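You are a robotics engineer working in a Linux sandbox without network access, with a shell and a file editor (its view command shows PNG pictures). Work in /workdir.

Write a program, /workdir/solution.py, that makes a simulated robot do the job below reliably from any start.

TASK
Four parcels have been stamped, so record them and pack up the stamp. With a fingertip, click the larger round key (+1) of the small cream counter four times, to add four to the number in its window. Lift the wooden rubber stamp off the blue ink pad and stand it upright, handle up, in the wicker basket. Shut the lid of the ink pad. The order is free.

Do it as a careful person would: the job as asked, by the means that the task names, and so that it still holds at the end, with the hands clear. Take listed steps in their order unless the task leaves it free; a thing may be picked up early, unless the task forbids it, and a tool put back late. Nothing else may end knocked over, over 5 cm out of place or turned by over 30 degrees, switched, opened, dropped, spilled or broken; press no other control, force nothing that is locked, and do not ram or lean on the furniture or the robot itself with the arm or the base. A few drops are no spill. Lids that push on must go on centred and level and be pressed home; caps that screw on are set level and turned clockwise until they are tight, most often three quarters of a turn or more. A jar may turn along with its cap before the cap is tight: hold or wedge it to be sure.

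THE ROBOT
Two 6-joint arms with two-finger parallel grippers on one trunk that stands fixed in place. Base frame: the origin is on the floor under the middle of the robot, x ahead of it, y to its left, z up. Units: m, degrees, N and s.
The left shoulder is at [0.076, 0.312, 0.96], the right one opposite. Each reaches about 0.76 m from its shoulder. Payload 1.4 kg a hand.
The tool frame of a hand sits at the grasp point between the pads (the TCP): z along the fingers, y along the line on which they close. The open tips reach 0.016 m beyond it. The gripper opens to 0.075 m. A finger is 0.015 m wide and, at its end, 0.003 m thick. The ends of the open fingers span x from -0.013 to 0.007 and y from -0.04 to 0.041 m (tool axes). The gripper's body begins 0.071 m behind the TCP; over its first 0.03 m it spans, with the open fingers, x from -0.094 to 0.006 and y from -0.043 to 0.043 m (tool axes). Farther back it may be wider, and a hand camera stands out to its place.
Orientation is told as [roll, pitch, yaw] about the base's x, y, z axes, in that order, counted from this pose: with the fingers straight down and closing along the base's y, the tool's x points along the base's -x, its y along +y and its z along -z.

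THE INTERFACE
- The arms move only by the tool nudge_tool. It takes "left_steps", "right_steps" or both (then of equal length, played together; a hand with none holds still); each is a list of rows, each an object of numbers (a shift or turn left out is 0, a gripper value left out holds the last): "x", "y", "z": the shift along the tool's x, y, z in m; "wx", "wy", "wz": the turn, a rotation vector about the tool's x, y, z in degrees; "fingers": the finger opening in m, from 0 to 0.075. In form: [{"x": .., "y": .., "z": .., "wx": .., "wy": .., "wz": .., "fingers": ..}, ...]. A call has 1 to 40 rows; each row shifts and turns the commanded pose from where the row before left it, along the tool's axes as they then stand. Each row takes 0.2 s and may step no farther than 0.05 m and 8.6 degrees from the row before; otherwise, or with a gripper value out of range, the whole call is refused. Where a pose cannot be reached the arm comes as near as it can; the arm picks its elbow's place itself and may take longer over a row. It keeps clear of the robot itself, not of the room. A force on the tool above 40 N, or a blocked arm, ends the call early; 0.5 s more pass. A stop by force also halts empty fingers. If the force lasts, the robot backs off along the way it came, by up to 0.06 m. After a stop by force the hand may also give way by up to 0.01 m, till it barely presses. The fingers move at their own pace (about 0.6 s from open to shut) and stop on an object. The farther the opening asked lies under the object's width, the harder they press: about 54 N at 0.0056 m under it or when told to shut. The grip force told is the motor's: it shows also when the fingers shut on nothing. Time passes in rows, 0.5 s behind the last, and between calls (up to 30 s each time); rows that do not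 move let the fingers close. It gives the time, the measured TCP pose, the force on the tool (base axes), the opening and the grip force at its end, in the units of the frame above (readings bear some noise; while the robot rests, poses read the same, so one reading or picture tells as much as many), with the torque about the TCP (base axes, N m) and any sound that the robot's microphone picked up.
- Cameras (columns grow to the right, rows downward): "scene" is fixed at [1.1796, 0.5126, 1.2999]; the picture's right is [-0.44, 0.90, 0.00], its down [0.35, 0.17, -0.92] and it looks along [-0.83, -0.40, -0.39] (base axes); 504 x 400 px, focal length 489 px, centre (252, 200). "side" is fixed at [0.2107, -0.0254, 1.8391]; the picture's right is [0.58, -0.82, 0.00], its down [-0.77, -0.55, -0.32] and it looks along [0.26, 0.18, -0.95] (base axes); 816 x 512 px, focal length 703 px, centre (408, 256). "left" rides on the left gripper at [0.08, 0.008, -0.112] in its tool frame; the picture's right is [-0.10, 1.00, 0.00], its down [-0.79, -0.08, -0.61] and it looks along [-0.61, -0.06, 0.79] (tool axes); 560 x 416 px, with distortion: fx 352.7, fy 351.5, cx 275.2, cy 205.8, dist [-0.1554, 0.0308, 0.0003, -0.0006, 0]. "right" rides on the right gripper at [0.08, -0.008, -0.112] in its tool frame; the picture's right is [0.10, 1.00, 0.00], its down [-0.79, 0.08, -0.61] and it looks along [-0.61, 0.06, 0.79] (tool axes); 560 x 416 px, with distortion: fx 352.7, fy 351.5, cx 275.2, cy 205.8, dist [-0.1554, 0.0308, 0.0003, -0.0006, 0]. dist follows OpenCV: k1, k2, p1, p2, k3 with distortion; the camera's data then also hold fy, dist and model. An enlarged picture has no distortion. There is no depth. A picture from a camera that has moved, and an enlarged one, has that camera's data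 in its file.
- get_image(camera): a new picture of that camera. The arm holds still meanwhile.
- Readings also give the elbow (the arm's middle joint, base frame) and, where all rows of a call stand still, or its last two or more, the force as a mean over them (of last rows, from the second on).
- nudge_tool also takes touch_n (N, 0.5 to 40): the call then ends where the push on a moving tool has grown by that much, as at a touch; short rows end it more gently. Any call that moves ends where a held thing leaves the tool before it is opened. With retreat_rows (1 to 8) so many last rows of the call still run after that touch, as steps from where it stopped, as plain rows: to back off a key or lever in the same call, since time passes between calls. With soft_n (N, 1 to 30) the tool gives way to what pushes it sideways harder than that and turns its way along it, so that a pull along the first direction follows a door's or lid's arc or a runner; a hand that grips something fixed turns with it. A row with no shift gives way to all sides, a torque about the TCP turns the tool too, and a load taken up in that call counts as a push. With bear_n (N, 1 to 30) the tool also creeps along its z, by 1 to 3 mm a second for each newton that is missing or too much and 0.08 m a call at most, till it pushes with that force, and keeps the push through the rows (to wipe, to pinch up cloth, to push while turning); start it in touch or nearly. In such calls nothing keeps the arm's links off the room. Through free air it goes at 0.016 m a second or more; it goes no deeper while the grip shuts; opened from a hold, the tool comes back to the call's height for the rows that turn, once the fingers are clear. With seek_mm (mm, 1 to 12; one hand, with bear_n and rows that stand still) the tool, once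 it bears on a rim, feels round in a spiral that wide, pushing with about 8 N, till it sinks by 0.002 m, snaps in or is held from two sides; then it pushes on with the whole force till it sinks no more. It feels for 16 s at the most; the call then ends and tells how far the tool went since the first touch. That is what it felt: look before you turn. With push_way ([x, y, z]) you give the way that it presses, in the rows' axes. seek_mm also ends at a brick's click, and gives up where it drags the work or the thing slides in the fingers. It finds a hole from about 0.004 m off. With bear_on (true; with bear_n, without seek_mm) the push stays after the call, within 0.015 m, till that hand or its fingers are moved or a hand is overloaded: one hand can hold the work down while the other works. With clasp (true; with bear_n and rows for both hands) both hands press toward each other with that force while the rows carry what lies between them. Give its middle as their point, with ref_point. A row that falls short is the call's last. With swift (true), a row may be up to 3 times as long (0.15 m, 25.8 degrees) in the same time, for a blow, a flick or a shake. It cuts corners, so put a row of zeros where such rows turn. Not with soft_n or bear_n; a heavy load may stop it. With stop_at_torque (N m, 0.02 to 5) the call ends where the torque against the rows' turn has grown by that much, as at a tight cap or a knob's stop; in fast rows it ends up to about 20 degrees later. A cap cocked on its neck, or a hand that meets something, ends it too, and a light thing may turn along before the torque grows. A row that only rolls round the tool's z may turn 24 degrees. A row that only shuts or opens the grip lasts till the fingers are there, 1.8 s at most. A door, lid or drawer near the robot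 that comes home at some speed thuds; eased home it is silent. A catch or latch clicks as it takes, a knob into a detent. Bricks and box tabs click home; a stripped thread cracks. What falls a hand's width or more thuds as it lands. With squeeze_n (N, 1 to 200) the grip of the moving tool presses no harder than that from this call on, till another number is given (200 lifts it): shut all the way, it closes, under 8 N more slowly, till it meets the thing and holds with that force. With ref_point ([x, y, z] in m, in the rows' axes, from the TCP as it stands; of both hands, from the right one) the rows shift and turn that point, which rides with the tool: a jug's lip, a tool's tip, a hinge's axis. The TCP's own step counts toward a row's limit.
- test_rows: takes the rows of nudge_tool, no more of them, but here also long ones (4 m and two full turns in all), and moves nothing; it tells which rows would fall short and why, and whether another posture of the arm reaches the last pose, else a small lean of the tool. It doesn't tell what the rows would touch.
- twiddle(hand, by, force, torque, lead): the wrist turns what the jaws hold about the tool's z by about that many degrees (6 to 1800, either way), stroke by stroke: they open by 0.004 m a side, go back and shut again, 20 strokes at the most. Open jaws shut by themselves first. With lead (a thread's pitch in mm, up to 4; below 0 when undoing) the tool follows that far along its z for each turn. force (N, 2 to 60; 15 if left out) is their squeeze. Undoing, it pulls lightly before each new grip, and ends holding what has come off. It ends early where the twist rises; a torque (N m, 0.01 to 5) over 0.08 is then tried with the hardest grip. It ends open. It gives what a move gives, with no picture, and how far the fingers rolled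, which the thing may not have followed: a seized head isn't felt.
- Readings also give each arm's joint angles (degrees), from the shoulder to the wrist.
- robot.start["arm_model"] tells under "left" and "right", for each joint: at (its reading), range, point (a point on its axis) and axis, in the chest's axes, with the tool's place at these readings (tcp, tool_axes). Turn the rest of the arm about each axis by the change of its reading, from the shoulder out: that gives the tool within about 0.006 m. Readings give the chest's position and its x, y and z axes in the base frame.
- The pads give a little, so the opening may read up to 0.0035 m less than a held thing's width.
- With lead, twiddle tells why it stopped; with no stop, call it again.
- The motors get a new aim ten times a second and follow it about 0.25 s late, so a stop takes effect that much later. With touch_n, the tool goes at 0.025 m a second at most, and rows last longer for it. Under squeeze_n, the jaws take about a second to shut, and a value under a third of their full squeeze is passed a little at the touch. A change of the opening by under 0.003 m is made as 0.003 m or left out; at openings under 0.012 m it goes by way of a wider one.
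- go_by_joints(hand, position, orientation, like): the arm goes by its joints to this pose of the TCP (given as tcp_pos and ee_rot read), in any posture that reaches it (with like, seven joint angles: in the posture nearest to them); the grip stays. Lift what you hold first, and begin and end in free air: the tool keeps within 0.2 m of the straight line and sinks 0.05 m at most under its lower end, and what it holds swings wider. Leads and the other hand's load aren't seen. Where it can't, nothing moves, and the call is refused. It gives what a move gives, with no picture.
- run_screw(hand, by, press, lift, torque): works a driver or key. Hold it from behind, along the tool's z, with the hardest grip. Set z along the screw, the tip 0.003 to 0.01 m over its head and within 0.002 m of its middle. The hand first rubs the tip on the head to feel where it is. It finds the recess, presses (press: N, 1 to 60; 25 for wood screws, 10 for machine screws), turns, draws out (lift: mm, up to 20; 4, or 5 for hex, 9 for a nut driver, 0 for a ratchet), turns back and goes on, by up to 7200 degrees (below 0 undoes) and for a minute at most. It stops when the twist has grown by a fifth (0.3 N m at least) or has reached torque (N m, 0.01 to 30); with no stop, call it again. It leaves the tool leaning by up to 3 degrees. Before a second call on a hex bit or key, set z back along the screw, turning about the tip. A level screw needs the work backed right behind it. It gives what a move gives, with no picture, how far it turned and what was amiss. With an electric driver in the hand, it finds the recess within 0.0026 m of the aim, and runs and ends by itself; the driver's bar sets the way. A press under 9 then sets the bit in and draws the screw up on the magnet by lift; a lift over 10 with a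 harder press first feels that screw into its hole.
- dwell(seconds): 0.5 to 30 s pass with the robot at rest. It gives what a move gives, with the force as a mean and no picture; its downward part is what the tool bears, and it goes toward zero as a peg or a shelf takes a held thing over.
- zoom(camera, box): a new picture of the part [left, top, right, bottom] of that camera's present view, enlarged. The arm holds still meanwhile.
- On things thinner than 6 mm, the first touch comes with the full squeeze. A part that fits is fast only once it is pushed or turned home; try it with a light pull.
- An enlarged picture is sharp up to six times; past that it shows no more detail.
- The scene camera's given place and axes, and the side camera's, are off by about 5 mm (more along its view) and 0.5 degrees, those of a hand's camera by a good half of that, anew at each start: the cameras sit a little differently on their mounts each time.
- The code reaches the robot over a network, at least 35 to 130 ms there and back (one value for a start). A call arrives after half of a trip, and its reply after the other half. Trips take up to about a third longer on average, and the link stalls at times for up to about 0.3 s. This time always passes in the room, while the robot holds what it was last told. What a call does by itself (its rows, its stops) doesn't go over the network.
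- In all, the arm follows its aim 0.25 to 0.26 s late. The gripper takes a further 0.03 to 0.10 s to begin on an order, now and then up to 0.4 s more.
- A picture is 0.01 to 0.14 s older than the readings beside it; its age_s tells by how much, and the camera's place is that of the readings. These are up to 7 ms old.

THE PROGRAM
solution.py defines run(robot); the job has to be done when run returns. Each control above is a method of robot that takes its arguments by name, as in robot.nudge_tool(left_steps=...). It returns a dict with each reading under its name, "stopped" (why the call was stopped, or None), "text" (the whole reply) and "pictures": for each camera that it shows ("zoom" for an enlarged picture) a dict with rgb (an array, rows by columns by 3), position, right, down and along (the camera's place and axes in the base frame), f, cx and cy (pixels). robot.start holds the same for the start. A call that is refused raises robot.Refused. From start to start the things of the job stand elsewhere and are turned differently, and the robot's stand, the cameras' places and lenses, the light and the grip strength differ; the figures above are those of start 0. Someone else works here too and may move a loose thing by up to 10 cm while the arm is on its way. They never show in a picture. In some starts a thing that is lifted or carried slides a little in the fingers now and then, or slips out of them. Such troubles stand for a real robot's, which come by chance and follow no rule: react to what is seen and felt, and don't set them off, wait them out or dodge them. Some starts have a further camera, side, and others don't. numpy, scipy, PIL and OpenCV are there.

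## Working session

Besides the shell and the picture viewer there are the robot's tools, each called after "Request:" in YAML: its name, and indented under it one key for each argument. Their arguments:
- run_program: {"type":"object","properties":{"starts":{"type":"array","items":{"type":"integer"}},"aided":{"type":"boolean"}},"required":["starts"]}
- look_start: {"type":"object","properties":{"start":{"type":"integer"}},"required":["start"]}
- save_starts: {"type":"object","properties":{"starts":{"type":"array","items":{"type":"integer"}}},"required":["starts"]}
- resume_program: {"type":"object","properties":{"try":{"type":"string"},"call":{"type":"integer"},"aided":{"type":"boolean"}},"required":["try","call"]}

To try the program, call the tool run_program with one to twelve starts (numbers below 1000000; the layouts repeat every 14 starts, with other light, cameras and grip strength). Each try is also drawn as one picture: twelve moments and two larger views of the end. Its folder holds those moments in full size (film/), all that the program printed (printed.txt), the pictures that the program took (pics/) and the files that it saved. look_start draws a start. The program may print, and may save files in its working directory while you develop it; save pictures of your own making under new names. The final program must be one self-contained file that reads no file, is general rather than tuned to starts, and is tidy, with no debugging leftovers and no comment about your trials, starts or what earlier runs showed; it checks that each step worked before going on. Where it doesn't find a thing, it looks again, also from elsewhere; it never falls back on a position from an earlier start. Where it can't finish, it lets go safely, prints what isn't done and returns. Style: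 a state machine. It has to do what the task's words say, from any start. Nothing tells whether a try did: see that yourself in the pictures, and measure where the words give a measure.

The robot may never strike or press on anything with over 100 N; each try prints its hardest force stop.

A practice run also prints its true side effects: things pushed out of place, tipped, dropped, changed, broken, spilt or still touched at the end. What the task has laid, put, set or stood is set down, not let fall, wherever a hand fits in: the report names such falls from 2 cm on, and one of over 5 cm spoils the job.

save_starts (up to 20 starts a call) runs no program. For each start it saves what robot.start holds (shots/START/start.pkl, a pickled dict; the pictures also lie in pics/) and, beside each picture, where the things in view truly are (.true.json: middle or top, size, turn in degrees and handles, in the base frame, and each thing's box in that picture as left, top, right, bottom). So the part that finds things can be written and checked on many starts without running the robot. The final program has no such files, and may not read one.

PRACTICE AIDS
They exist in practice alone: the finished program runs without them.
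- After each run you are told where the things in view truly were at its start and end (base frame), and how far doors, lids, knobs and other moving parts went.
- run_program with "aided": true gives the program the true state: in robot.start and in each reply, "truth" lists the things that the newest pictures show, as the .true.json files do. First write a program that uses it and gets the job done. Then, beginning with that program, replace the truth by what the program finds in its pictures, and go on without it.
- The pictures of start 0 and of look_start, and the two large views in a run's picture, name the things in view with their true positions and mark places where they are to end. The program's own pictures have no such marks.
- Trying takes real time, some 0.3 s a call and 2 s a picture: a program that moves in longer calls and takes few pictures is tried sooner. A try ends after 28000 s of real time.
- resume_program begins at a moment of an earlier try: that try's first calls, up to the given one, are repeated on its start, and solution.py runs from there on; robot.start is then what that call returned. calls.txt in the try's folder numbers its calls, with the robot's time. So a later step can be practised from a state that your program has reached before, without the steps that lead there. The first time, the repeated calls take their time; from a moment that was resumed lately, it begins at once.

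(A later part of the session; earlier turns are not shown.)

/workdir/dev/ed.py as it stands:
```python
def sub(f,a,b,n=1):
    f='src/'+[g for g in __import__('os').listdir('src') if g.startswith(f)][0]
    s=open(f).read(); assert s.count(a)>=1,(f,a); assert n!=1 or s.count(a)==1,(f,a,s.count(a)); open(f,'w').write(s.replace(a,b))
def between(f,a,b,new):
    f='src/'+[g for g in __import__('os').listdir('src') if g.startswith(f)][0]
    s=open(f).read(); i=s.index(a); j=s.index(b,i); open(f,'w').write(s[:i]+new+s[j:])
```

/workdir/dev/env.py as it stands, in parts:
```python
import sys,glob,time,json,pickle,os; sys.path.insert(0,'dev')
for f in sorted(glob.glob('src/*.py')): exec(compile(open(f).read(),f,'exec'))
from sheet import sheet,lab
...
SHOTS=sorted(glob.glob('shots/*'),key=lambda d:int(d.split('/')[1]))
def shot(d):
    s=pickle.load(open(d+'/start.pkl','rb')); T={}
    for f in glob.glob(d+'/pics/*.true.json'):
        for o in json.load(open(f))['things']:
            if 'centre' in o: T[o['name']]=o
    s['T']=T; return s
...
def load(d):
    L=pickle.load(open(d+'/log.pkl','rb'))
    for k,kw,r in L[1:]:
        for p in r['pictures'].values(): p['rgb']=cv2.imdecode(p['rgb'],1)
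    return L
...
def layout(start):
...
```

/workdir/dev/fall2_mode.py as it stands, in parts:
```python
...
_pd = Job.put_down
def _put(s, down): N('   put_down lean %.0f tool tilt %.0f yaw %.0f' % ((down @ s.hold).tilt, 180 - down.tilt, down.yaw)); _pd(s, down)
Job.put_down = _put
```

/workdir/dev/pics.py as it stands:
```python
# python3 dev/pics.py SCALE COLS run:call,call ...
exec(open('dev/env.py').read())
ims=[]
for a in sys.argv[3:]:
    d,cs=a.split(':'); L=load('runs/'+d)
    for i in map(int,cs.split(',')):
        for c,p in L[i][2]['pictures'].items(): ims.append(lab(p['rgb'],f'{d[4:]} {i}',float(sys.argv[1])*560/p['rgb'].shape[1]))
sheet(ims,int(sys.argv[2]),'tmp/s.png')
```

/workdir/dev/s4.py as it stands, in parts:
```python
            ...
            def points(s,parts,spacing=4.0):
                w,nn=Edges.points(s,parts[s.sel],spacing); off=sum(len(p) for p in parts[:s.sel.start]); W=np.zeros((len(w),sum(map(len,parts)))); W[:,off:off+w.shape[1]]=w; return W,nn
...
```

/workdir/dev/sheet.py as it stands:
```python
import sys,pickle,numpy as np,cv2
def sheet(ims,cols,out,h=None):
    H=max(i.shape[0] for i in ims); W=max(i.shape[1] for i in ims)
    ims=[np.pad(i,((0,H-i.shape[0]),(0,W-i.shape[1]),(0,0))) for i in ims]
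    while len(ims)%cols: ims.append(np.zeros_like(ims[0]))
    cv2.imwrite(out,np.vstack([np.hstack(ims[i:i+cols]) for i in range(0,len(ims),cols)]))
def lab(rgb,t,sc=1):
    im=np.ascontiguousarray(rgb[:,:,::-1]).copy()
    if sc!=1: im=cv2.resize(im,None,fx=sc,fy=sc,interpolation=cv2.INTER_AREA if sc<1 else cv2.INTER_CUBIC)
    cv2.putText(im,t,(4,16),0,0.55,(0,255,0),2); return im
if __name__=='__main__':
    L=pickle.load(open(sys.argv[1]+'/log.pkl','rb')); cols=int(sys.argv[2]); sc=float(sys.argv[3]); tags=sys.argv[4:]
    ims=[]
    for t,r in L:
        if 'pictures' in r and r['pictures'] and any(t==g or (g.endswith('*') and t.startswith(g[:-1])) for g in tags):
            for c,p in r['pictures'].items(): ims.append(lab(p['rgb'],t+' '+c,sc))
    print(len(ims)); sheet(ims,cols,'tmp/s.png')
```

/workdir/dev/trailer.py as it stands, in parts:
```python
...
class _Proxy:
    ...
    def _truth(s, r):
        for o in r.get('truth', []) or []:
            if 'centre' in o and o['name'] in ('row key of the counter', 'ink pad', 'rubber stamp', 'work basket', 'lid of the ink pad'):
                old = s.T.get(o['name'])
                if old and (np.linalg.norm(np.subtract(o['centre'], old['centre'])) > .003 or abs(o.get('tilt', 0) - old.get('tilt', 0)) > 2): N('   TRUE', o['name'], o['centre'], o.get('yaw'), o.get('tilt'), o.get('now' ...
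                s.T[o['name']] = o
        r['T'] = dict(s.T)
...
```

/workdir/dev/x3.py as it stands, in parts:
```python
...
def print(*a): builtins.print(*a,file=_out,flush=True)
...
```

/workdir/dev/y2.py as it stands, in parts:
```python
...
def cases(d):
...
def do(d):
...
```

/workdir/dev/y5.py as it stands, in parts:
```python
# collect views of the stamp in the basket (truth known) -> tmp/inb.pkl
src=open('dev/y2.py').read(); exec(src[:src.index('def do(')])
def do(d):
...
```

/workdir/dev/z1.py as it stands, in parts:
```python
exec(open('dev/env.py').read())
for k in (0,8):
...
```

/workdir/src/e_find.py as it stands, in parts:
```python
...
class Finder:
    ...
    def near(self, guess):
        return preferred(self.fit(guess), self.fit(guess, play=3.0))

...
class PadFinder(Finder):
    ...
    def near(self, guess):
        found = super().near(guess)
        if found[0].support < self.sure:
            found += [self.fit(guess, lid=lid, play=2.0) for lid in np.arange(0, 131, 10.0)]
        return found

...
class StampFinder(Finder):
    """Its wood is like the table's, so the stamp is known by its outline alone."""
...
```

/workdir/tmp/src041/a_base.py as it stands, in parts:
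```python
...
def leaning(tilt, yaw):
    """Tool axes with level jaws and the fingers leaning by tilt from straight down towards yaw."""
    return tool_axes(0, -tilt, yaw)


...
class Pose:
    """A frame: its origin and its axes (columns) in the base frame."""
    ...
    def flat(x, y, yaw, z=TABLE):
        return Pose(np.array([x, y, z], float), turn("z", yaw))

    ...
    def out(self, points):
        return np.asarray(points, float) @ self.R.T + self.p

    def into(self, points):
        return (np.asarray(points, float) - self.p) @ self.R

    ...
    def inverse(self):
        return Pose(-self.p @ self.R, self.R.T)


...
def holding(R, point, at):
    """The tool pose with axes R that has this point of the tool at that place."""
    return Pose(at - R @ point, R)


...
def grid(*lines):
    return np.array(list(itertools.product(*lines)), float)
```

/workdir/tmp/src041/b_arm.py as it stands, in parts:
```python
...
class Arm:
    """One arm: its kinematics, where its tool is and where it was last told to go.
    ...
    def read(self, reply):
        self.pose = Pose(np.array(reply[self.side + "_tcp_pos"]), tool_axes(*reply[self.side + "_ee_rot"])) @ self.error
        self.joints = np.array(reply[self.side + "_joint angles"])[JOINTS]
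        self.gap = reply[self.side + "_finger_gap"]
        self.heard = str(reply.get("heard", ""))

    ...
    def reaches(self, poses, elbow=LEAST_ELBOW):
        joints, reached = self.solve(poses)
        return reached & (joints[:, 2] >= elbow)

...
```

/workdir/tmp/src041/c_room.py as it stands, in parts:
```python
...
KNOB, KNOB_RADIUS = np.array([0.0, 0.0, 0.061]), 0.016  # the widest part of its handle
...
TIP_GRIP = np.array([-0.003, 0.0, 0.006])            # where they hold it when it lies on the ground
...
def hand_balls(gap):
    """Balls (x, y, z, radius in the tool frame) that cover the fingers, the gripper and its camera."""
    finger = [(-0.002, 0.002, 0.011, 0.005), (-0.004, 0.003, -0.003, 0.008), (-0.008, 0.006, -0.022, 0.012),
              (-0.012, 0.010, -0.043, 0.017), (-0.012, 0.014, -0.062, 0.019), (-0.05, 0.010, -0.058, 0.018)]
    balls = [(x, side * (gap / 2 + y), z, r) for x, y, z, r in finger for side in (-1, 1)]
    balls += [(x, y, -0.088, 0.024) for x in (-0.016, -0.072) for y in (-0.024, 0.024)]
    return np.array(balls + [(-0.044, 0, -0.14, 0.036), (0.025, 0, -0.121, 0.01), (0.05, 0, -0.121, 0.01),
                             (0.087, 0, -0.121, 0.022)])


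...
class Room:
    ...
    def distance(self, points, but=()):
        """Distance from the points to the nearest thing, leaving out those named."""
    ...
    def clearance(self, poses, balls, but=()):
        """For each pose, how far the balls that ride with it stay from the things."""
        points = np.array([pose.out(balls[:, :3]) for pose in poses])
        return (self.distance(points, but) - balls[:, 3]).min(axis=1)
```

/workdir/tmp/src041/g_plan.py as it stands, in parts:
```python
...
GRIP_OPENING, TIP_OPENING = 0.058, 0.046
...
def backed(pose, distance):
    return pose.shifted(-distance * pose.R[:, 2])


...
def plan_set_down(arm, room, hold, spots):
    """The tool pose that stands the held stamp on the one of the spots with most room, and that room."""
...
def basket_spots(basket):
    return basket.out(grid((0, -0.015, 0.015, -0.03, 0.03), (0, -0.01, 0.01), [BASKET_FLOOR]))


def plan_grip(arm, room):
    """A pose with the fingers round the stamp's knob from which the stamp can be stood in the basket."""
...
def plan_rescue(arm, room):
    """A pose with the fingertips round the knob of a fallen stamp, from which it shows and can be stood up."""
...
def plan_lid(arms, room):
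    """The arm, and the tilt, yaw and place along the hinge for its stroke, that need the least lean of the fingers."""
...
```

```bash
cd /workdir && cat > dev/z2.py <<'E'
src=open('dev/y2.py').read(); exec(src[:src.index('def do(')])
def table(arm,room):
    st=room.stamp
    turns = [st.R @ leaning(*a) for a in grid(np.arange(-110, 111, 10), np.arange(0, 360, 10))]
    poses = [holding(R, TIP_GRIP, st.out(KNOB)) for R in turns if R[2, 2] < -0.5]
    space = np.min([room.clearance([backed(p, b) for p in poses], hand_balls(TIP_OPENING), ["stamp"]) for b in (0, 0.025)], axis=0)
    reach=arm.reaches(poses,25.); eyes=np.array([p.out(arm.mount.p) for p in poses])
    vis=room.distance(np.linspace(eyes, st.out(KNOB/2),30),["stamp"]).min(axis=0)>0
    psi=np.degrees(np.arccos([-p.R[:,2]@st.R[:,2] for p in poses]))
    print('    psi:space',*['%d:%.0f/%.0f'%(lo,1000*space[m&reach].max(),1000*space[m&reach&vis].max() if (m&reach&vis).any() else -99) for lo in range(20,120,10) for m in [np.abs(psi-lo)<5] if (m&reach).any()])
ims=[]
for d,n0,n1 in (('044_start5603',25,27),('044_start5603',78,80),('043_start540851',17,19)):
    CS={c[1]:c for c in cases('runs/'+d)}; _,_,_,v,room,T=CS[n1]; arm=v.arm
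    s=StampFinder(CS[n0][3],room).near(T)[0]; room.stamp=s.pose
    L=load('runs/'+d); b=L[n1][2]['T']['work basket']; tr=replace(room,stamp=T,basket=Pose.flat(*b['centre'][:2],b['yaw']))
    g=plan_rescue(arm,room); gt=holding(arm.pose.R,TIP_GRIP,T.out(KNOB))
    bl=hand_balls(TIP_OPENING); cl=tr.distance(gt.out(bl[:,:3]),['stamp'])-bl[:,3]
    print(d,n1,'knob-wall believed %.0f true %.0f'%tuple(1000*r.distance(r.stamp.out(KNOB)[None],['stamp','table'])[0] for r in (room,tr)),'plan psi %.0f space %.0f'%(np.degrees(np.arccos(-g.R[:,2]@s.pose.R[:,2])),1000*room.clearance([g],bl,['stamp'])[0]),'true space %.0f at ball'%(1000*cl.min()),bl[cl.argmin()]*1000,'tool tilt %.0f'%(180-arm.pose.tilt))
    table(arm,room); table(arm,tr)
E
export OMP_NUM_THREADS=1 OPENBLAS_NUM_THREADS=1; python3 dev/z2.py; python3 dev/pics.py .6 4 044_start5603:27,32,37,84 043_start540851:19,23,26,29
```

```text
044_start5603 27 knob-wall believed 10 true 11 plan psi 60 space 2 true space -1 at ball [ -2. -25.  11.   5.] tool tilt 19
    psi:space 20:-10/-10 30:-3/-13 40:1/-11 50:1/-3 60:2/2 70:1/1 80:-6/-18 90:-29/-29 100:-31/-31
    psi:space 20:-9/-12 30:-3/-13 40:3/-9 50:3/-3 60:2/2 70:1/1 80:0/-14 90:-10/-30 100:-27/-27
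044_start5603 80 knob-wall believed 11 true 11 plan psi 60 space 3 true space -0 at ball [-2. 25. 11.  5.] tool tilt 26
    psi:space 20:-8/-12 30:-4/-13 40:4/-10 50:3/-5 60:3/3 70:1/1 80:1/1 90:-8/-29 100:-26/-26
    psi:space 20:-9/-11 30:-5/-11 40:1/-10 50:2/-10 60:2/2 70:0/0 80:2/2 90:2/-23 100:-25/-25 110:-25/-25
043_start540851 19 knob-wall believed 13 true 11 plan psi 50 space 5 true space -1 at ball [-2. 25. 11.  5.] tool tilt 15
    psi:space 20:-8/-12 30:-2/-12 40:5/-8 50:5/5 60:4/4 70:5/5 80:-1/-1 90:-17/-29 100:-29/-29
    psi:space 20:-10/-10 30:-2/-13 40:4/-9 50:3/3 60:4/4 70:3/3 80:3/3 90:-2/-29 100:-29/-29/workdir/dev/z2.py:9: RuntimeWarning: invalid value encountered in arccos
  psi=np.degrees(np.arccos([-p.R[:,2]@st.R[:,2] for p in poses]))
```

View /workdir/tmp/s.png

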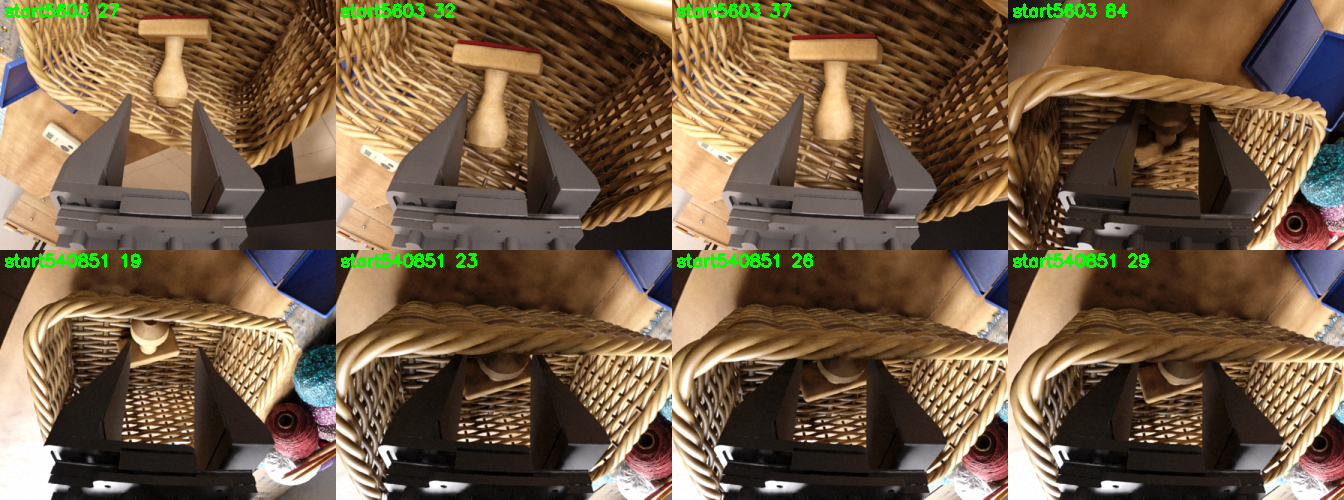

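```bash
cd /workdir && cat > tmp/e.py <<'E'
exec(open('dev/ed.py').read())
sub('c','''              (-0.012, 0.010, -0.043, 0.017), (-0.012, 0.014, -0.062, 0.019), (-0.05, 0.010, -0.058, 0.018)]
''','''              (-0.012, 0.010, -0.043, 0.017), (-0.012, 0.014, -0.062, 0.019), (-0.016, 0.003, -0.009, 0.008),
              (-0.026, 0.005, -0.023, 0.010), (-0.037, 0.008, -0.039, 0.013), (-0.05, 0.010, -0.058, 0.018)]
''')
E
rm -rf tmp/src044; cp -r src tmp/src044; python3 tmp/e.py; cat > dev/z3.py <<'E'
import sys
exec(open('dev/env.py').read().replace("'src/*.py'",repr(sys.argv[1]+'/*.py')))
s=shot(SHOTS[0]); rb=type('R',(),{'start':s}); arms=[Arm(rb,'left'),Arm(rb,'right')]
for k in range(14):
    room=layout(k); arm=min(arms,key=lambda a:max(np.linalg.norm((p-a.points[0])[:2]) for p in (room.pad.p,room.basket.p)))
    g=plan_grip(arm,room); d,sp=plan_set_down(arm,room,g.inverse()@room.stamp,basket_spots(room.basket))
    a,w=plan_lid(arms,replace(room,stamp=None))
    print(k,'grip tilt %.0f yaw %.0f space %.0f'%(180-g.tilt,g.yaw,1000*room.clearance([g],hand_balls(GRIP_OPENING),['stamp'])[0]),'down yaw %.0f space %.0f'%(d.yaw,1000*sp),room.basket.into((d@g.inverse()@room.stamp).p)[:2].round(3)+0,a.side,np.round(w,2))
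E
export OMP_NUM_THREADS=1 OPENBLAS_NUM_THREADS=1; python3 dev/z3.py tmp/src044 > tmp/a.txt; python3 dev/z3.py src > tmp/b.txt; diff tmp/a.txt tmp/b.txt; python3 dev/z2.py 2>/dev/null | grep -v "^ *psi"; python3 - <<'E'
import re,glob,numpy as np
out=[]
for f in sorted(glob.glob('runs/0[234]*/notes.txt')):
    for part in re.split(r'\n(?=[A-Z_]+ call)',open(f).read()):
        if part.startswith('GRIP_STAMP'):
            m=re.findall(r'stamp sup [\d.]+ \[([^\]]*)\] yaw \S+ (tilt \d+)?',part); P=np.array([[float(x) for x in a.split()] for a,_ in m])
            if len(P)>1: out.append((np.linalg.norm(P-P[0],axis=1).max().round(),f[5:-10],m[0][1],'basket' if 'TRUE work' in part else '','T' if 'TROUBLE' in part else ''))
N=[o[0] for o in out if o[1][:3] in('020','023','028','036')]; print(len(N),np.percentile(N,[50,90,100]))
print(*[' '.join(map(str,o)) for o in sorted(out,reverse=True)[:22]],sep=' | ')
E
```

```text
2,11c2,11
< 1 grip tilt 15 yaw -154 space 28 down yaw 170 space 27 [0. 0.] right [15.   24.38  0.  ]
< 2 grip tilt 15 yaw -152 space 27 down yaw 141 space 27 [0. 0.] right [15.   25.77  0.  ]
< 3 grip tilt 20 yaw -144 space 22 down yaw 167 space 18 [0. 0.] left [ 30.   -27.27   0.02]
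< 4 grip tilt 15 yaw -142 space 23 down yaw -138 space 19 [0. 0.] left [ 25.   -28.83   0.02]
< 5 grip tilt 15 yaw -140 space 22 down yaw -161 space 26 [0. 0.] left [ 20.   -30.47   0.02]
< 6 grip tilt 15 yaw -153 space 27 down yaw -173 space 19 [0. 0.] right [20.   23.47 -0.02]
< 7 grip tilt 15 yaw -142 space 23 down yaw -155 space 25 [0. 0.] right [15.   31.52 -0.04]
< 8 grip tilt 15 yaw -157 space 30 down yaw -175 space 22 [0. 0.] right [20.   20.99  0.  ]
< 9 grip tilt 15 yaw -148 space 25 down yaw -146 space 25 [0. 0.] right [30.   26.85 -0.04]
< 10 grip tilt 20 yaw -139 space 21 down yaw 150 space 26 [0. 0.] left [ 20.   -23.37   0.04]
---
> 1 grip tilt 15 yaw -154 space 21 down yaw 170 space 27 [0. 0.] right [15.   24.38  0.  ]
> 2 grip tilt 15 yaw -152 space 21 down yaw 141 space 26 [0. 0.] right [15.   25.77  0.  ]
> 3 grip tilt 20 yaw -144 space 20 down yaw 167 space 18 [0. 0.] left [ 30.   -27.27   0.02]
> 4 grip tilt 20 yaw -142 space 20 down yaw -138 space 18 [0. 0.] left [ 25.   -28.83   0.02]
> 5 grip tilt 15 yaw -140 space 18 down yaw -161 space 24 [0. 0.] left [ 20.   -30.47   0.02]
> 6 grip tilt 20 yaw -153 space 23 down yaw -173 space 17 [0. 0.] right [20.   23.47 -0.02]
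> 7 grip tilt 15 yaw -142 space 18 down yaw -170 space 23 [0. 0.] right [15.   31.52 -0.04]
> 8 grip tilt 15 yaw -157 space 23 down yaw -175 space 22 [0. 0.] right [20.   20.99  0.  ]
> 9 grip tilt 15 yaw -148 space 20 down yaw -146 space 25 [0. 0.] right [30.   26.85 -0.04]
> 10 grip tilt 20 yaw -139 space 19 down yaw 150 space 26 [0. 0.] left [ 20.   -23.37   0.04]
13,14c13,14
< 12 grip tilt 25 yaw -146 space 23 down yaw -149 space 22 [0. 0.] left [ 35.   -26.57   0.04]
< 13 grip tilt 15 yaw -143 space 23 down yaw 168 space 24 [0. 0.] right [15.   31.17 -0.04]
---
> 12 grip tilt 25 yaw -146 space 22 down yaw -149 space 22 [0. 0.] left [ 35.   -26.57   0.04]
> 13 grip tilt 15 yaw -143 space 18 down yaw 153 space 25 [0. 0.] right [15.   31.17 -0.04]
044_start5603 27 knob-wall believed 10 true 11 plan psi 60 space -0 true space -12 at ball [-26. -28. -23.  10.] tool tilt 19
044_start5603 80 knob-wall believed 11 true 11 plan psi 60 space 3 true space -0 at ball [-2. 25. 11.  5.] tool tilt 26
043_start540851 19 knob-wall believed 13 true 11 plan psi 50 space 5 true space -1 at ball [-2. 25. 11.  5.] tool tilt 15
44 [2. 3. 4.]
30.0 044_start5603 tilt 53 basket T | 27.0 037_start7 tilt 95 basket  | 22.0 042_start4 tilt 0 basket T | 18.0 024_start25   T | 14.0 037_start8 tilt 94 basket T | 13.0 032_start6 tilt 90 basket  | 12.0 037_start8 tilt 89  T | 12.0 032_start10 tilt 101   | 10.0 037_start5 tilt 92 basket  | 9.0 043_start540851 tilt 51   | 9.0 037_start8 tilt 0   | 8.0 044_start5603 tilt 0   | 7.0 037_start13 tilt 88   | 7.0 032_start2 tilt 88   | 6.0 043_start540851 tilt 0   | 6.0 042_start12 tilt 0   | 6.0 037_start8 tilt 95 basket T | 6.0 037_start13 tilt 91   | 6.0 035_start5603 tilt 0   | 6.0 032_start10 tilt 0   | 5.0 037_start13 tilt 0   | 5.0 032_start6 tilt 101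  
```

```bash
cd /workdir && ls && wc -l src/*.py && cat src/h_job.py
```

```text
__pycache__
dev
pics
runs
shots
solution.py
src
start0
tmp
  112 src/a_base.py
  182 src/b_arm.py
  160 src/c_room.py
  262 src/d_view.py
  332 src/e_find.py
   36 src/f_read.py
  125 src/g_plan.py
  483 src/h_job.py
 1692 total
# ---------------------------------------------------------------- the job

CLICKS = 4
LID_SHUT = 4.0                   # a lid that is fitted at less than this angle is shut
KEY_STEP = 0.0015                # small steps keep the finger from bouncing on the key
OVER_KEY = 0.085                 # from this high the camera sees the window past the fingers


class State(Enum):
    SURVEY = auto()
    FIND_PAD = auto()
    FIND_BASKET = auto()
    FIND_STAMP = auto()
    GRIP_STAMP = auto()
    RIGHT_STAMP = auto()
    CARRY_STAMP = auto()
    SET_STAMP = auto()
    CHECK_STAMP = auto()
    GIVE_UP_STAMP = auto()
    CHECK_INK = auto()
    CHECK_LID = auto()
    SHUT_LID = auto()
    FIND_COUNTER = auto()
    READ_COUNTER = auto()
    CLICK_KEY = auto()
    PARK = auto()
    DONE = auto()


class Job:
    """What is known of the room and the hands, and one method for each state, which gives the next state."""

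    def __init__(self, robot):
        self.robot = robot
        self.arms = [Arm(robot, side) for side in ("left", "right")]
        self.lens = None                 # the last whole view of the hand at work
        self.room = Room()
        self.confirmed = set()           # the things that a hand's camera has seen
        self.hold = None                 # the stamp in the tool frame while it is held
        self.taken_at = None             # the tool's pose when it gripped the stamp
        self.fallen = False              # whether it was not standing then
        self.slipped = False             # whether it has last left the fingers without being set down
        self.first_number = None         # in the counter's window
        self.added = 0
        self.stamp_packed = self.lid_shut = False

    # ---- moving

    def nearest_arm(self, *places):
        return min(self.arms, key=lambda arm: max(np.linalg.norm((place - arm.points[0])[:2]) for place in places))

    def use(self, arm):
        """Go on with this arm, unless the one at work holds the stamp."""
        if arm is not self.arm and self.hold is None:
            self.rest()
            self.arm = arm

    def rest(self):
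        side = np.sign(self.arm.points[0, 1])
        self.travel(Pose(np.array([0.28, side * 0.38, TABLE + 0.25]), leaning(15, side * 15)))

    def travel(self, goal, fingers=None):
        """Take the hand to the goal through free air, over the things where they are in the way."""
        arm = self.arm
        balls = hand_balls(max(arm.gap, fingers or 0))
        balls = balls if self.hold is None else np.vstack([balls, carried_balls(self.hold)])
        needed = min(0.03, *self.room.clearance([arm.aim, goal], balls)) - 0.003
        path = arm.swing(arm.aim, goal)
        if self.room.clearance(path, balls).min() < needed:
            stops = [arm.aim, self.raised(arm.aim), self.raised(goal), goal]
            path = [pose for a, b in zip(stops, stops[1:]) for pose in arm.swing(a, b)]
        arm.follow(path, fingers=fingers)

    def raised(self, pose):
        return pose if pose.p[2] >= CARRY_HEIGHT else self.arm.moved_to(pose, np.append(pose.p[:2], CARRY_HEIGHT))

    # ---- looking

    def glance(self, pictures):
        """Note where the fixed cameras show the things that no hand has seen."""
        views = [View.of(pictures[camera]) for camera in ("scene", "side") if camera in pictures]
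        for name in ("counter", "pad", "basket"):
            if name not in self.confirmed:
                seen = best_of([seen for view in views for seen in FINDERS[name](view, self.room).anywhere()], 0.45)
                if seen:
                    setattr(self.room, name, seen.pose)

    def look(self, box=None):
        """A picture from the hand at work, or an enlarged part of it."""
        arm = self.arm
        if box is None:
            picture = self.robot.get_image(camera=arm.side)["pictures"][arm.side]
        else:
            picture = self.robot.zoom(camera=arm.side, box=box)["pictures"]["zoom"]
        arm.pose = camera_of(picture) @ arm.given_mount.inverse() @ arm.error
        view = View.of(picture).riding(arm, self.hold)
        if box is None:
            self.lens = view
            if arm.gap > OPEN - 0.001 and arm.mount_support < 0.85:
                align_camera(view)
        return view.riding(arm, self.hold)

    def look_closer(self, point, radius):
        """An enlarged picture of what lies within the radius of the point."""
        view = self.lens.riding(self.arm)
        half = np.minimum(radius * view.scale(point) / view.size[1], 0.5) * view.size
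        middle = np.clip(view.project(point), half, view.size - half)
        return self.look([int(edge) for edge in (*(middle - half), *(middle + half))])

    def note(self, name, seen):
        """Take over a hand's sighting of a thing, and what it shows of the hand's own pose."""
        if seen:
            setattr(self.room, name, seen.pose)
            self.room.lid = seen.lid
            self.confirmed.add(name)
            if name != "basket":
                self.arm.correct(seen.error.inverse() @ self.arm.pose)
        return seen is not None

    def finder(self, name, view):
        return FINDERS[name](view.riding(self.arm, self.hold), self.room)

    def measure(self, name, view):
        """Find the thing in the view, near its last place or else anywhere."""
        return self.note(name, self.finder(name, view).find(getattr(self.room, name)))

    def remeasure(self, name, view, enough):
        """Fit the thing once more; it has to be where it was."""
        before = getattr(self.room, name)
        if not self.note(name, best_of(self.finder(name, view).near(before), enough)):
            raise Trouble(f"the {name} is not where it was")
        if np.linalg.norm(getattr(self.room, name).p - before.p) > 0.025:
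            raise Trouble(f"the {name} has moved")

    def middle(self, name):
        return getattr(self.room, name).out(FINDERS[name].middle)

    def face(self, place, viewpoint):
        """A view with the place at this point of the tool frame, or farther up the picture to see past a held stamp."""
        unaligned = self.hold is None and self.arm.mount_support < 0.7
        pose = self.arm.pointing(viewpoint if self.hold is None else viewpoint * UP, place)
        self.travel(pose, OPEN if unaligned else None)
        return self.look()

    def inspect(self, name):
        """Look at the thing from close by until it is where the look was aimed. Gives that view, or None."""
        for _ in range(3):
            aimed = self.middle(name)
            view = self.face(aimed, FINDERS[name].viewpoint)
            if not self.measure(name, view):
                break
            if np.linalg.norm(self.middle(name) - aimed) < 0.03:
                return view
        return None

    def likely_places(self, name):
        """Where the thing was, where the fixed cameras show it now, and then all along the table."""
        places = grid((0.42, 0.56), np.arange(-0.55, 0.4, 0.18), [TABLE + 0.04])
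        if getattr(self.room, name):
            yield self.middle(name)
        self.rest()
        self.confirmed.discard(name)
        self.glance({camera: self.robot.get_image(camera=camera)["pictures"][camera]
                     for camera in ("scene", "side") if camera in self.robot.start["pictures"]})
        if getattr(self.room, name):
            yield self.middle(name)
            places = sorted(places, key=lambda place: np.linalg.norm(place - self.middle(name)))
        yield from places

    def examine(self, name, *others):
        """Measure the thing with the hand that is nearest to it and to the others, searching for it if need be."""
        def nearest_arm(place):
            return self.nearest_arm(place, *(self.middle(other) for other in others if getattr(self.room, other)))

        def inspected():
            self.use(nearest_arm(self.middle(name)))
            return self.inspect(name)

        view = inspected() if name in self.confirmed else None
        places = self.likely_places(name)
        while view is None:
            place = next(places, None)
            if place is None:
                raise Missing(f"the {name} is nowhere to be seen")
            self.use(nearest_arm(place))
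            if self.arm.reaches([holding(leaning(45, self.arm.heading(place)), WIDE * UP, place)], 35.0)[0]:
                view = inspected() if self.measure(name, self.face(place, WIDE)) else None
        return view

    # ---- the stamp

    def survey(self):
        self.glance(self.robot.start["pictures"])
        for arm in self.arms:
            self.arm = arm
            self.rest()
        return State.FIND_PAD

    def find_pad(self):
        self.examine("pad", "basket")
        return State.FIND_BASKET

    def find_basket(self):
        self.examine("basket", "pad")
        if self.hold is None:
            return State.FIND_STAMP
        return State.RIGHT_STAMP if self.fallen else State.CARRY_STAMP

    def find_stamp(self):
        view, room = self.examine("pad", "basket"), self.room
        room.stamp = room.stamp or room.standing(room.pad.p, room.pad.yaw)
        on_pad = self.measure("stamp", view) and room.ground(room.stamp.p)[0] == "pad"
        return State.GRIP_STAMP if on_pad else State.CHECK_STAMP

    def reach_for_knob(self, grip, point, opening):
        """Bring this point between the open fingers to the stamp's knob, by sight. Gives the pose that does."""
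        arm = self.arm
        self.travel(arm.moved_to(grip, backed(grip, 0.05).p), opening)
        for tolerance in (0.003, 0.003, 0.003, 0.005, 0.008):
            self.remeasure("stamp", self.look(), 0.6)
            grip = holding(grip.R, point, self.room.stamp.out(KNOB))
            miss = arm.pose.into(self.room.stamp.out(KNOB)) - point
            if np.linalg.norm(miss) < tolerance:
                return grip
            if abs(miss[1]) > (opening - 2 * KNOB_RADIUS) / 3:    # a finger might land on the knob
                arm.settle(arm.moved_to(grip, backed(grip, 0.04).p), within=0.003)
            arm.settle(grip, step=0.012)
        raise Trouble("the fingers do not get round the stamp's knob")

    def grip_stamp(self):
        arm, room = self.arm, self.room
        self.fallen = room.stamp.tilt > FALLEN
        if self.fallen:
            grip = self.reach_for_knob(plan_rescue(arm, room), TIP_GRIP, TIP_OPENING)
        else:
            grip = self.reach_for_knob(plan_grip(arm, room), GRIP, GRIP_OPENING)
        arm.set_fingers(0.0, squeeze_n=30)
        if abs(arm.gap - 2 * KNOB_RADIUS) > 0.006:
            raise Trouble("the fingers have not shut on the stamp's knob")
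        self.taken_at, self.hold, room.stamp = arm.pose, arm.pose.inverse() @ room.stamp, None
        arm.follow([arm.moved_to(grip, grip.p + 0.04 * UP), self.raised(grip)], step=0.015)
        self.check_hold(self.look())
        return State.RIGHT_STAMP if self.fallen else State.CARRY_STAMP

    def right_stamp(self):
        """Stand a stamp that was picked up fallen where the hand has room, to be gripped anew if need be."""
        down, space = plan_righting(self.arm, self.room, self.hold, righting_spots(self.room, self.taken_at.p))
        if space < 0:
            raise Trouble("there is no room to stand the stamp up")
        self.travel(down.shifted(0.05 * UP))
        self.arm.settle(down.shifted(0.02 * UP), within=0.003)
        self.put_down(down)
        return State.FIND_BASKET

    def grips_handle(self):
        return KNOB_RADIUS / 2 < self.arm.gap < 2.5 * KNOB_RADIUS

    def check_hold(self, view):
        """Measure how the stamp sits in the fingers."""
        if not self.grips_handle():
            raise Trouble("the stamp has slipped out")
        self.hold = StampFinder(view.riding(self.arm), self.room).in_hand(self.hold)

    def plan_in_basket(self):
        pose, space = plan_set_down(self.arm, self.room, self.hold, basket_spots(self.room.basket))
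        if space < 0:
            raise Trouble("there is no room for the hand in the basket")
        return pose

    def carry_stamp(self):
        """Bring the stamp to where the fingers point into the basket, and see that the basket is still there."""
        down = self.plan_in_basket()
        self.travel(self.arm.moved_to(down, backed(down, (down.p[2] - CARRY_HEIGHT) / down.R[2, 2]).p))
        view = self.look()
        self.check_hold(view)
        self.remeasure("basket", view, 0.62)
        return State.SET_STAMP

    def set_stamp(self):
        arm = self.arm
        down = self.plan_in_basket()
        arm.follow([self.raised(down), arm.moved_to(down, down.p + 0.07 * UP)], step=0.02)
        arm.settle(down.shifted(0.02 * UP), within=0.003)
        self.put_down(down)
        return State.CHECK_STAMP

    def put_down(self, down):
        """Lower the stamp until it stands, let go of it and draw the hand back."""
        arm = self.arm
        arm.follow(arm.ahead([down.shifted(0.004 * UP)]), step=0.004)
        arm.bear_down(0.004)
        stamp = down @ self.hold
        if stamp.tilt > FALLEN:
            back = (stamp.p - stamp.out(KNOB)) * [1, 1, 0]
            arm.go(arm.aim.shifted(back), step=0.004, squeeze_n=10)
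            down = down.shifted(back)
        arm.set_fingers(GRIP_OPENING)
        self.part_with_stamp(slipped=False)
        clear = arm.moved_to(down, backed(down, 0.035).p + 0.005 * UP)
        arm.follow([clear, self.raised(clear)], step=0.02)

    def part_with_stamp(self, slipped):
        """Take note that the stamp has left the fingers; it is expected beneath them."""
        stamp, self.hold, self.slipped = self.arm.pose @ self.hold, None, slipped
        self.room.stamp = self.room.standing(stamp.p, stamp.yaw)

    def peer_into_basket(self):
        """Look for the stamp from straight above, where the basket's walls hide nothing. Gives that view, or None."""
        for side in (1, -1):
            with contextlib.suppress(Trouble):
                self.travel(self.arm.overhead(OVERHEAD, self.room.basket.p + 0.02 * UP, side), OPEN)
                view = self.look()
                if self.measure("basket", view) and self.measure("stamp", view):
                    return view
        return None

    def check_stamp(self):
        """Find the stamp, wherever it is; it is packed if it has been stood upright and the basket is round it."""
        room = self.room
        view = self.inspect("stamp") or self.peer_into_basket() or self.examine("stamp", "basket")
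        try:
            self.remeasure("basket", view, 0.62)
        except Trouble:
            self.examine("basket", "stamp")
        self.stamp_packed = room.stamp.tilt < FALLEN and room.ground(room.stamp.p)[0] == "basket"
        return State.CHECK_LID if self.stamp_packed and not self.slipped else State.GRIP_STAMP

    def give_up_stamp(self):
        """Set a held stamp down where it was taken from."""
        if self.hold is not None:
            self.travel(self.taken_at.shifted(0.04 * UP))
            self.put_down(self.taken_at)
        return State.CHECK_INK

    # ---- the lid

    def check_ink(self):
        """With the stamp not packed, the lid is shut only if nothing is in its way."""
        return State.CHECK_LID if self.finder("pad", self.examine("pad")).is_bare() else State.FIND_COUNTER

    def check_lid(self):
        self.examine("pad")
        self.lid_shut = self.room.lid < LID_SHUT
        return State.FIND_COUNTER if self.lid_shut else State.SHUT_LID

    def shut_lid(self):
        room = self.room
        arm, way = plan_lid(sorted(self.arms, key=lambda arm: arm is not self.arm), room)
        if arm is not self.arm:
            self.use(arm)
            if not self.inspect("pad"):
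                raise Trouble("the pad has moved")
            arm, way = plan_lid([arm], room)
        arm.set_fingers(0.0, squeeze_n=20)
        self.travel(lid_stroke(room, *way)[0][0])
        self.remeasure("pad", self.look(), 0.7)
        (above, behind, *stroke), end = lid_stroke(room, *way)
        arm.settle(above, within=0.004)
        arm.settle(behind, within=0.003, step=0.012)
        arm.follow(arm.ahead(stroke), step=0.005)
        room.lid = end
        if end < LID_SHUT:
            arm.bear_down(0.012)
        arm.go(arm.moved_to(stroke[-1], stroke[-1].p + 0.05 * UP))
        return State.CHECK_LID

    # ---- the counter

    def over_key(self, height):
        """The pose with the fingertip so high over the key."""
        key = self.room.counter.out(KEY)
        return holding(self.arm.pointing(TIP, key + OVER_KEY * UP, 13, 25.0).R, TIP, key + height * UP)

    def look_at_counter(self):
        view = self.look_closer(self.middle("counter"), 0.055)
        self.remeasure("counter", view, 0.7)
        return view.riding(self.arm)

    def find_counter(self):
        self.examine("counter")
        self.arm.set_fingers(0.0, squeeze_n=20)
        self.travel(self.over_key(OVER_KEY))
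        return State.READ_COUNTER

    def read_counter(self):
        """The window tells how much has been added, unless it is unreadable or far off the clicks that were heard."""
        for _ in range(3):
            number = read_number(self.look_at_counter(), self.room.counter)
            if number is not None:
                if self.first_number is None or abs(number - self.first_number - self.added) > 1:
                    self.first_number = number - self.added
                self.added = number - self.first_number
                break
            self.arm.go(self.arm.moved_to(self.arm.aim, self.arm.aim.p + 0.015 * UP))
        return State.CLICK_KEY if self.added < CLICKS else State.PARK

    def click_key(self):
        """Ease the key down until it clicks and a little farther, then leave it in one quick lift."""
        arm = self.arm
        for _ in range(4):
            arm.settle(self.over_key(0.018), within=0.002, step=0.015)
            self.look_at_counter()
            if np.linalg.norm((arm.pose.out(TIP) - self.room.counter.out(KEY))[:2]) < 0.003:
                break
        else:
            raise Trouble("the fingertip does not come to rest over the key")
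        arm.follow(arm.ahead([self.over_key(0.004)]), step=KEY_STEP)
        for _ in range(10):
            if "click" in arm.heard:
                break
            arm.go(arm.aim.shifted(-KEY_STEP * UP))
        self.added += "click" in arm.heard
        deeper = [arm.aim.shifted(-steps * KEY_STEP * UP) for steps in (1, 2, 2)]
        arm.follow(deeper + [deeper[-1].shifted(0.048 * UP), self.over_key(OVER_KEY)], step=0.049)
        return State.READ_COUNTER

    def park(self):
        self.rest()
        return State.DONE

    # ---- getting out of trouble

    def back_off(self):
        """Draw the hand back from whatever it was at; it keeps the stamp only if it holds it well."""
        arm = self.arm
        arm.read(self.robot.dwell(seconds=1.0))
        if self.hold is not None and not self.grips_handle():
            self.part_with_stamp(slipped=True)
        if self.hold is None and 0.005 < arm.gap < GRIP_OPENING - 0.002:
            arm.set_fingers(GRIP_OPENING)
        if arm.pose.p[2] < CARRY_HEIGHT - 0.01:
            clear = arm.aim if self.hold is not None else arm.moved_to(arm.aim, backed(arm.aim, 0.03).p)
            arm.follow([clear, self.raised(clear)], step=0.02)

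    def report(self):
        missing = [text for text, done in (
            ("the stamp does not stand in the basket", self.stamp_packed),
            ("the lid of the ink pad is not shut", self.lid_shut),
            (f"{self.added} instead of {CLICKS} have been added to the counter", self.added == CLICKS)) if not done]
        print("Not done: " + "; ".join(missing) + "." if missing else "Done.")


# For each state: how often it may be entered, where to go on after a trouble in it, and where when it is given up.
RULES = {
    State.SURVEY: (2, State.SURVEY, State.FIND_PAD),
    State.FIND_PAD: (3, State.FIND_PAD, State.FIND_COUNTER),
    State.FIND_BASKET: (14, State.FIND_BASKET, State.GIVE_UP_STAMP),
    State.FIND_STAMP: (10, State.FIND_STAMP, State.GIVE_UP_STAMP),
    State.GRIP_STAMP: (8, State.FIND_BASKET, State.GIVE_UP_STAMP),
    State.RIGHT_STAMP: (4, State.FIND_BASKET, State.GIVE_UP_STAMP),
    State.CARRY_STAMP: (8, State.FIND_BASKET, State.GIVE_UP_STAMP),
    State.SET_STAMP: (5, State.FIND_BASKET, State.GIVE_UP_STAMP),
    State.CHECK_STAMP: (10, State.CHECK_STAMP, State.GIVE_UP_STAMP),
    State.GIVE_UP_STAMP: (3, State.GIVE_UP_STAMP, State.DONE),
    State.CHECK_INK: (2, State.CHECK_INK, State.FIND_COUNTER),
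    State.CHECK_LID: (9, State.CHECK_LID, State.FIND_COUNTER),
    State.SHUT_LID: (7, State.CHECK_LID, State.FIND_COUNTER),
    State.FIND_COUNTER: (6, State.FIND_COUNTER, State.PARK),
    State.READ_COUNTER: (20, State.FIND_COUNTER, State.PARK),
    State.CLICK_KEY: (12, State.FIND_COUNTER, State.PARK),
    State.PARK: (3, State.PARK, State.DONE),
}


def run(robot):
    job, state = Job(robot), State.SURVEY
    entered = dict.fromkeys(State, 0)
    mishaps = (Trouble, robot.Refused, ValueError, cv2.error)
    while state is not State.DONE:
        turns, after_trouble, given_up = RULES[state]
        entered[state] += 1
        if entered[state] > turns:
            state = given_up
            continue
        try:
            state = getattr(job, state.name.lower())()
        except mishaps as mishap:
            print(f"{state.name}: {mishap}")
            with contextlib.suppress(*mishaps):
                job.back_off()
            state = given_up if isinstance(mishap, Missing) else after_trouble
    job.report()
```

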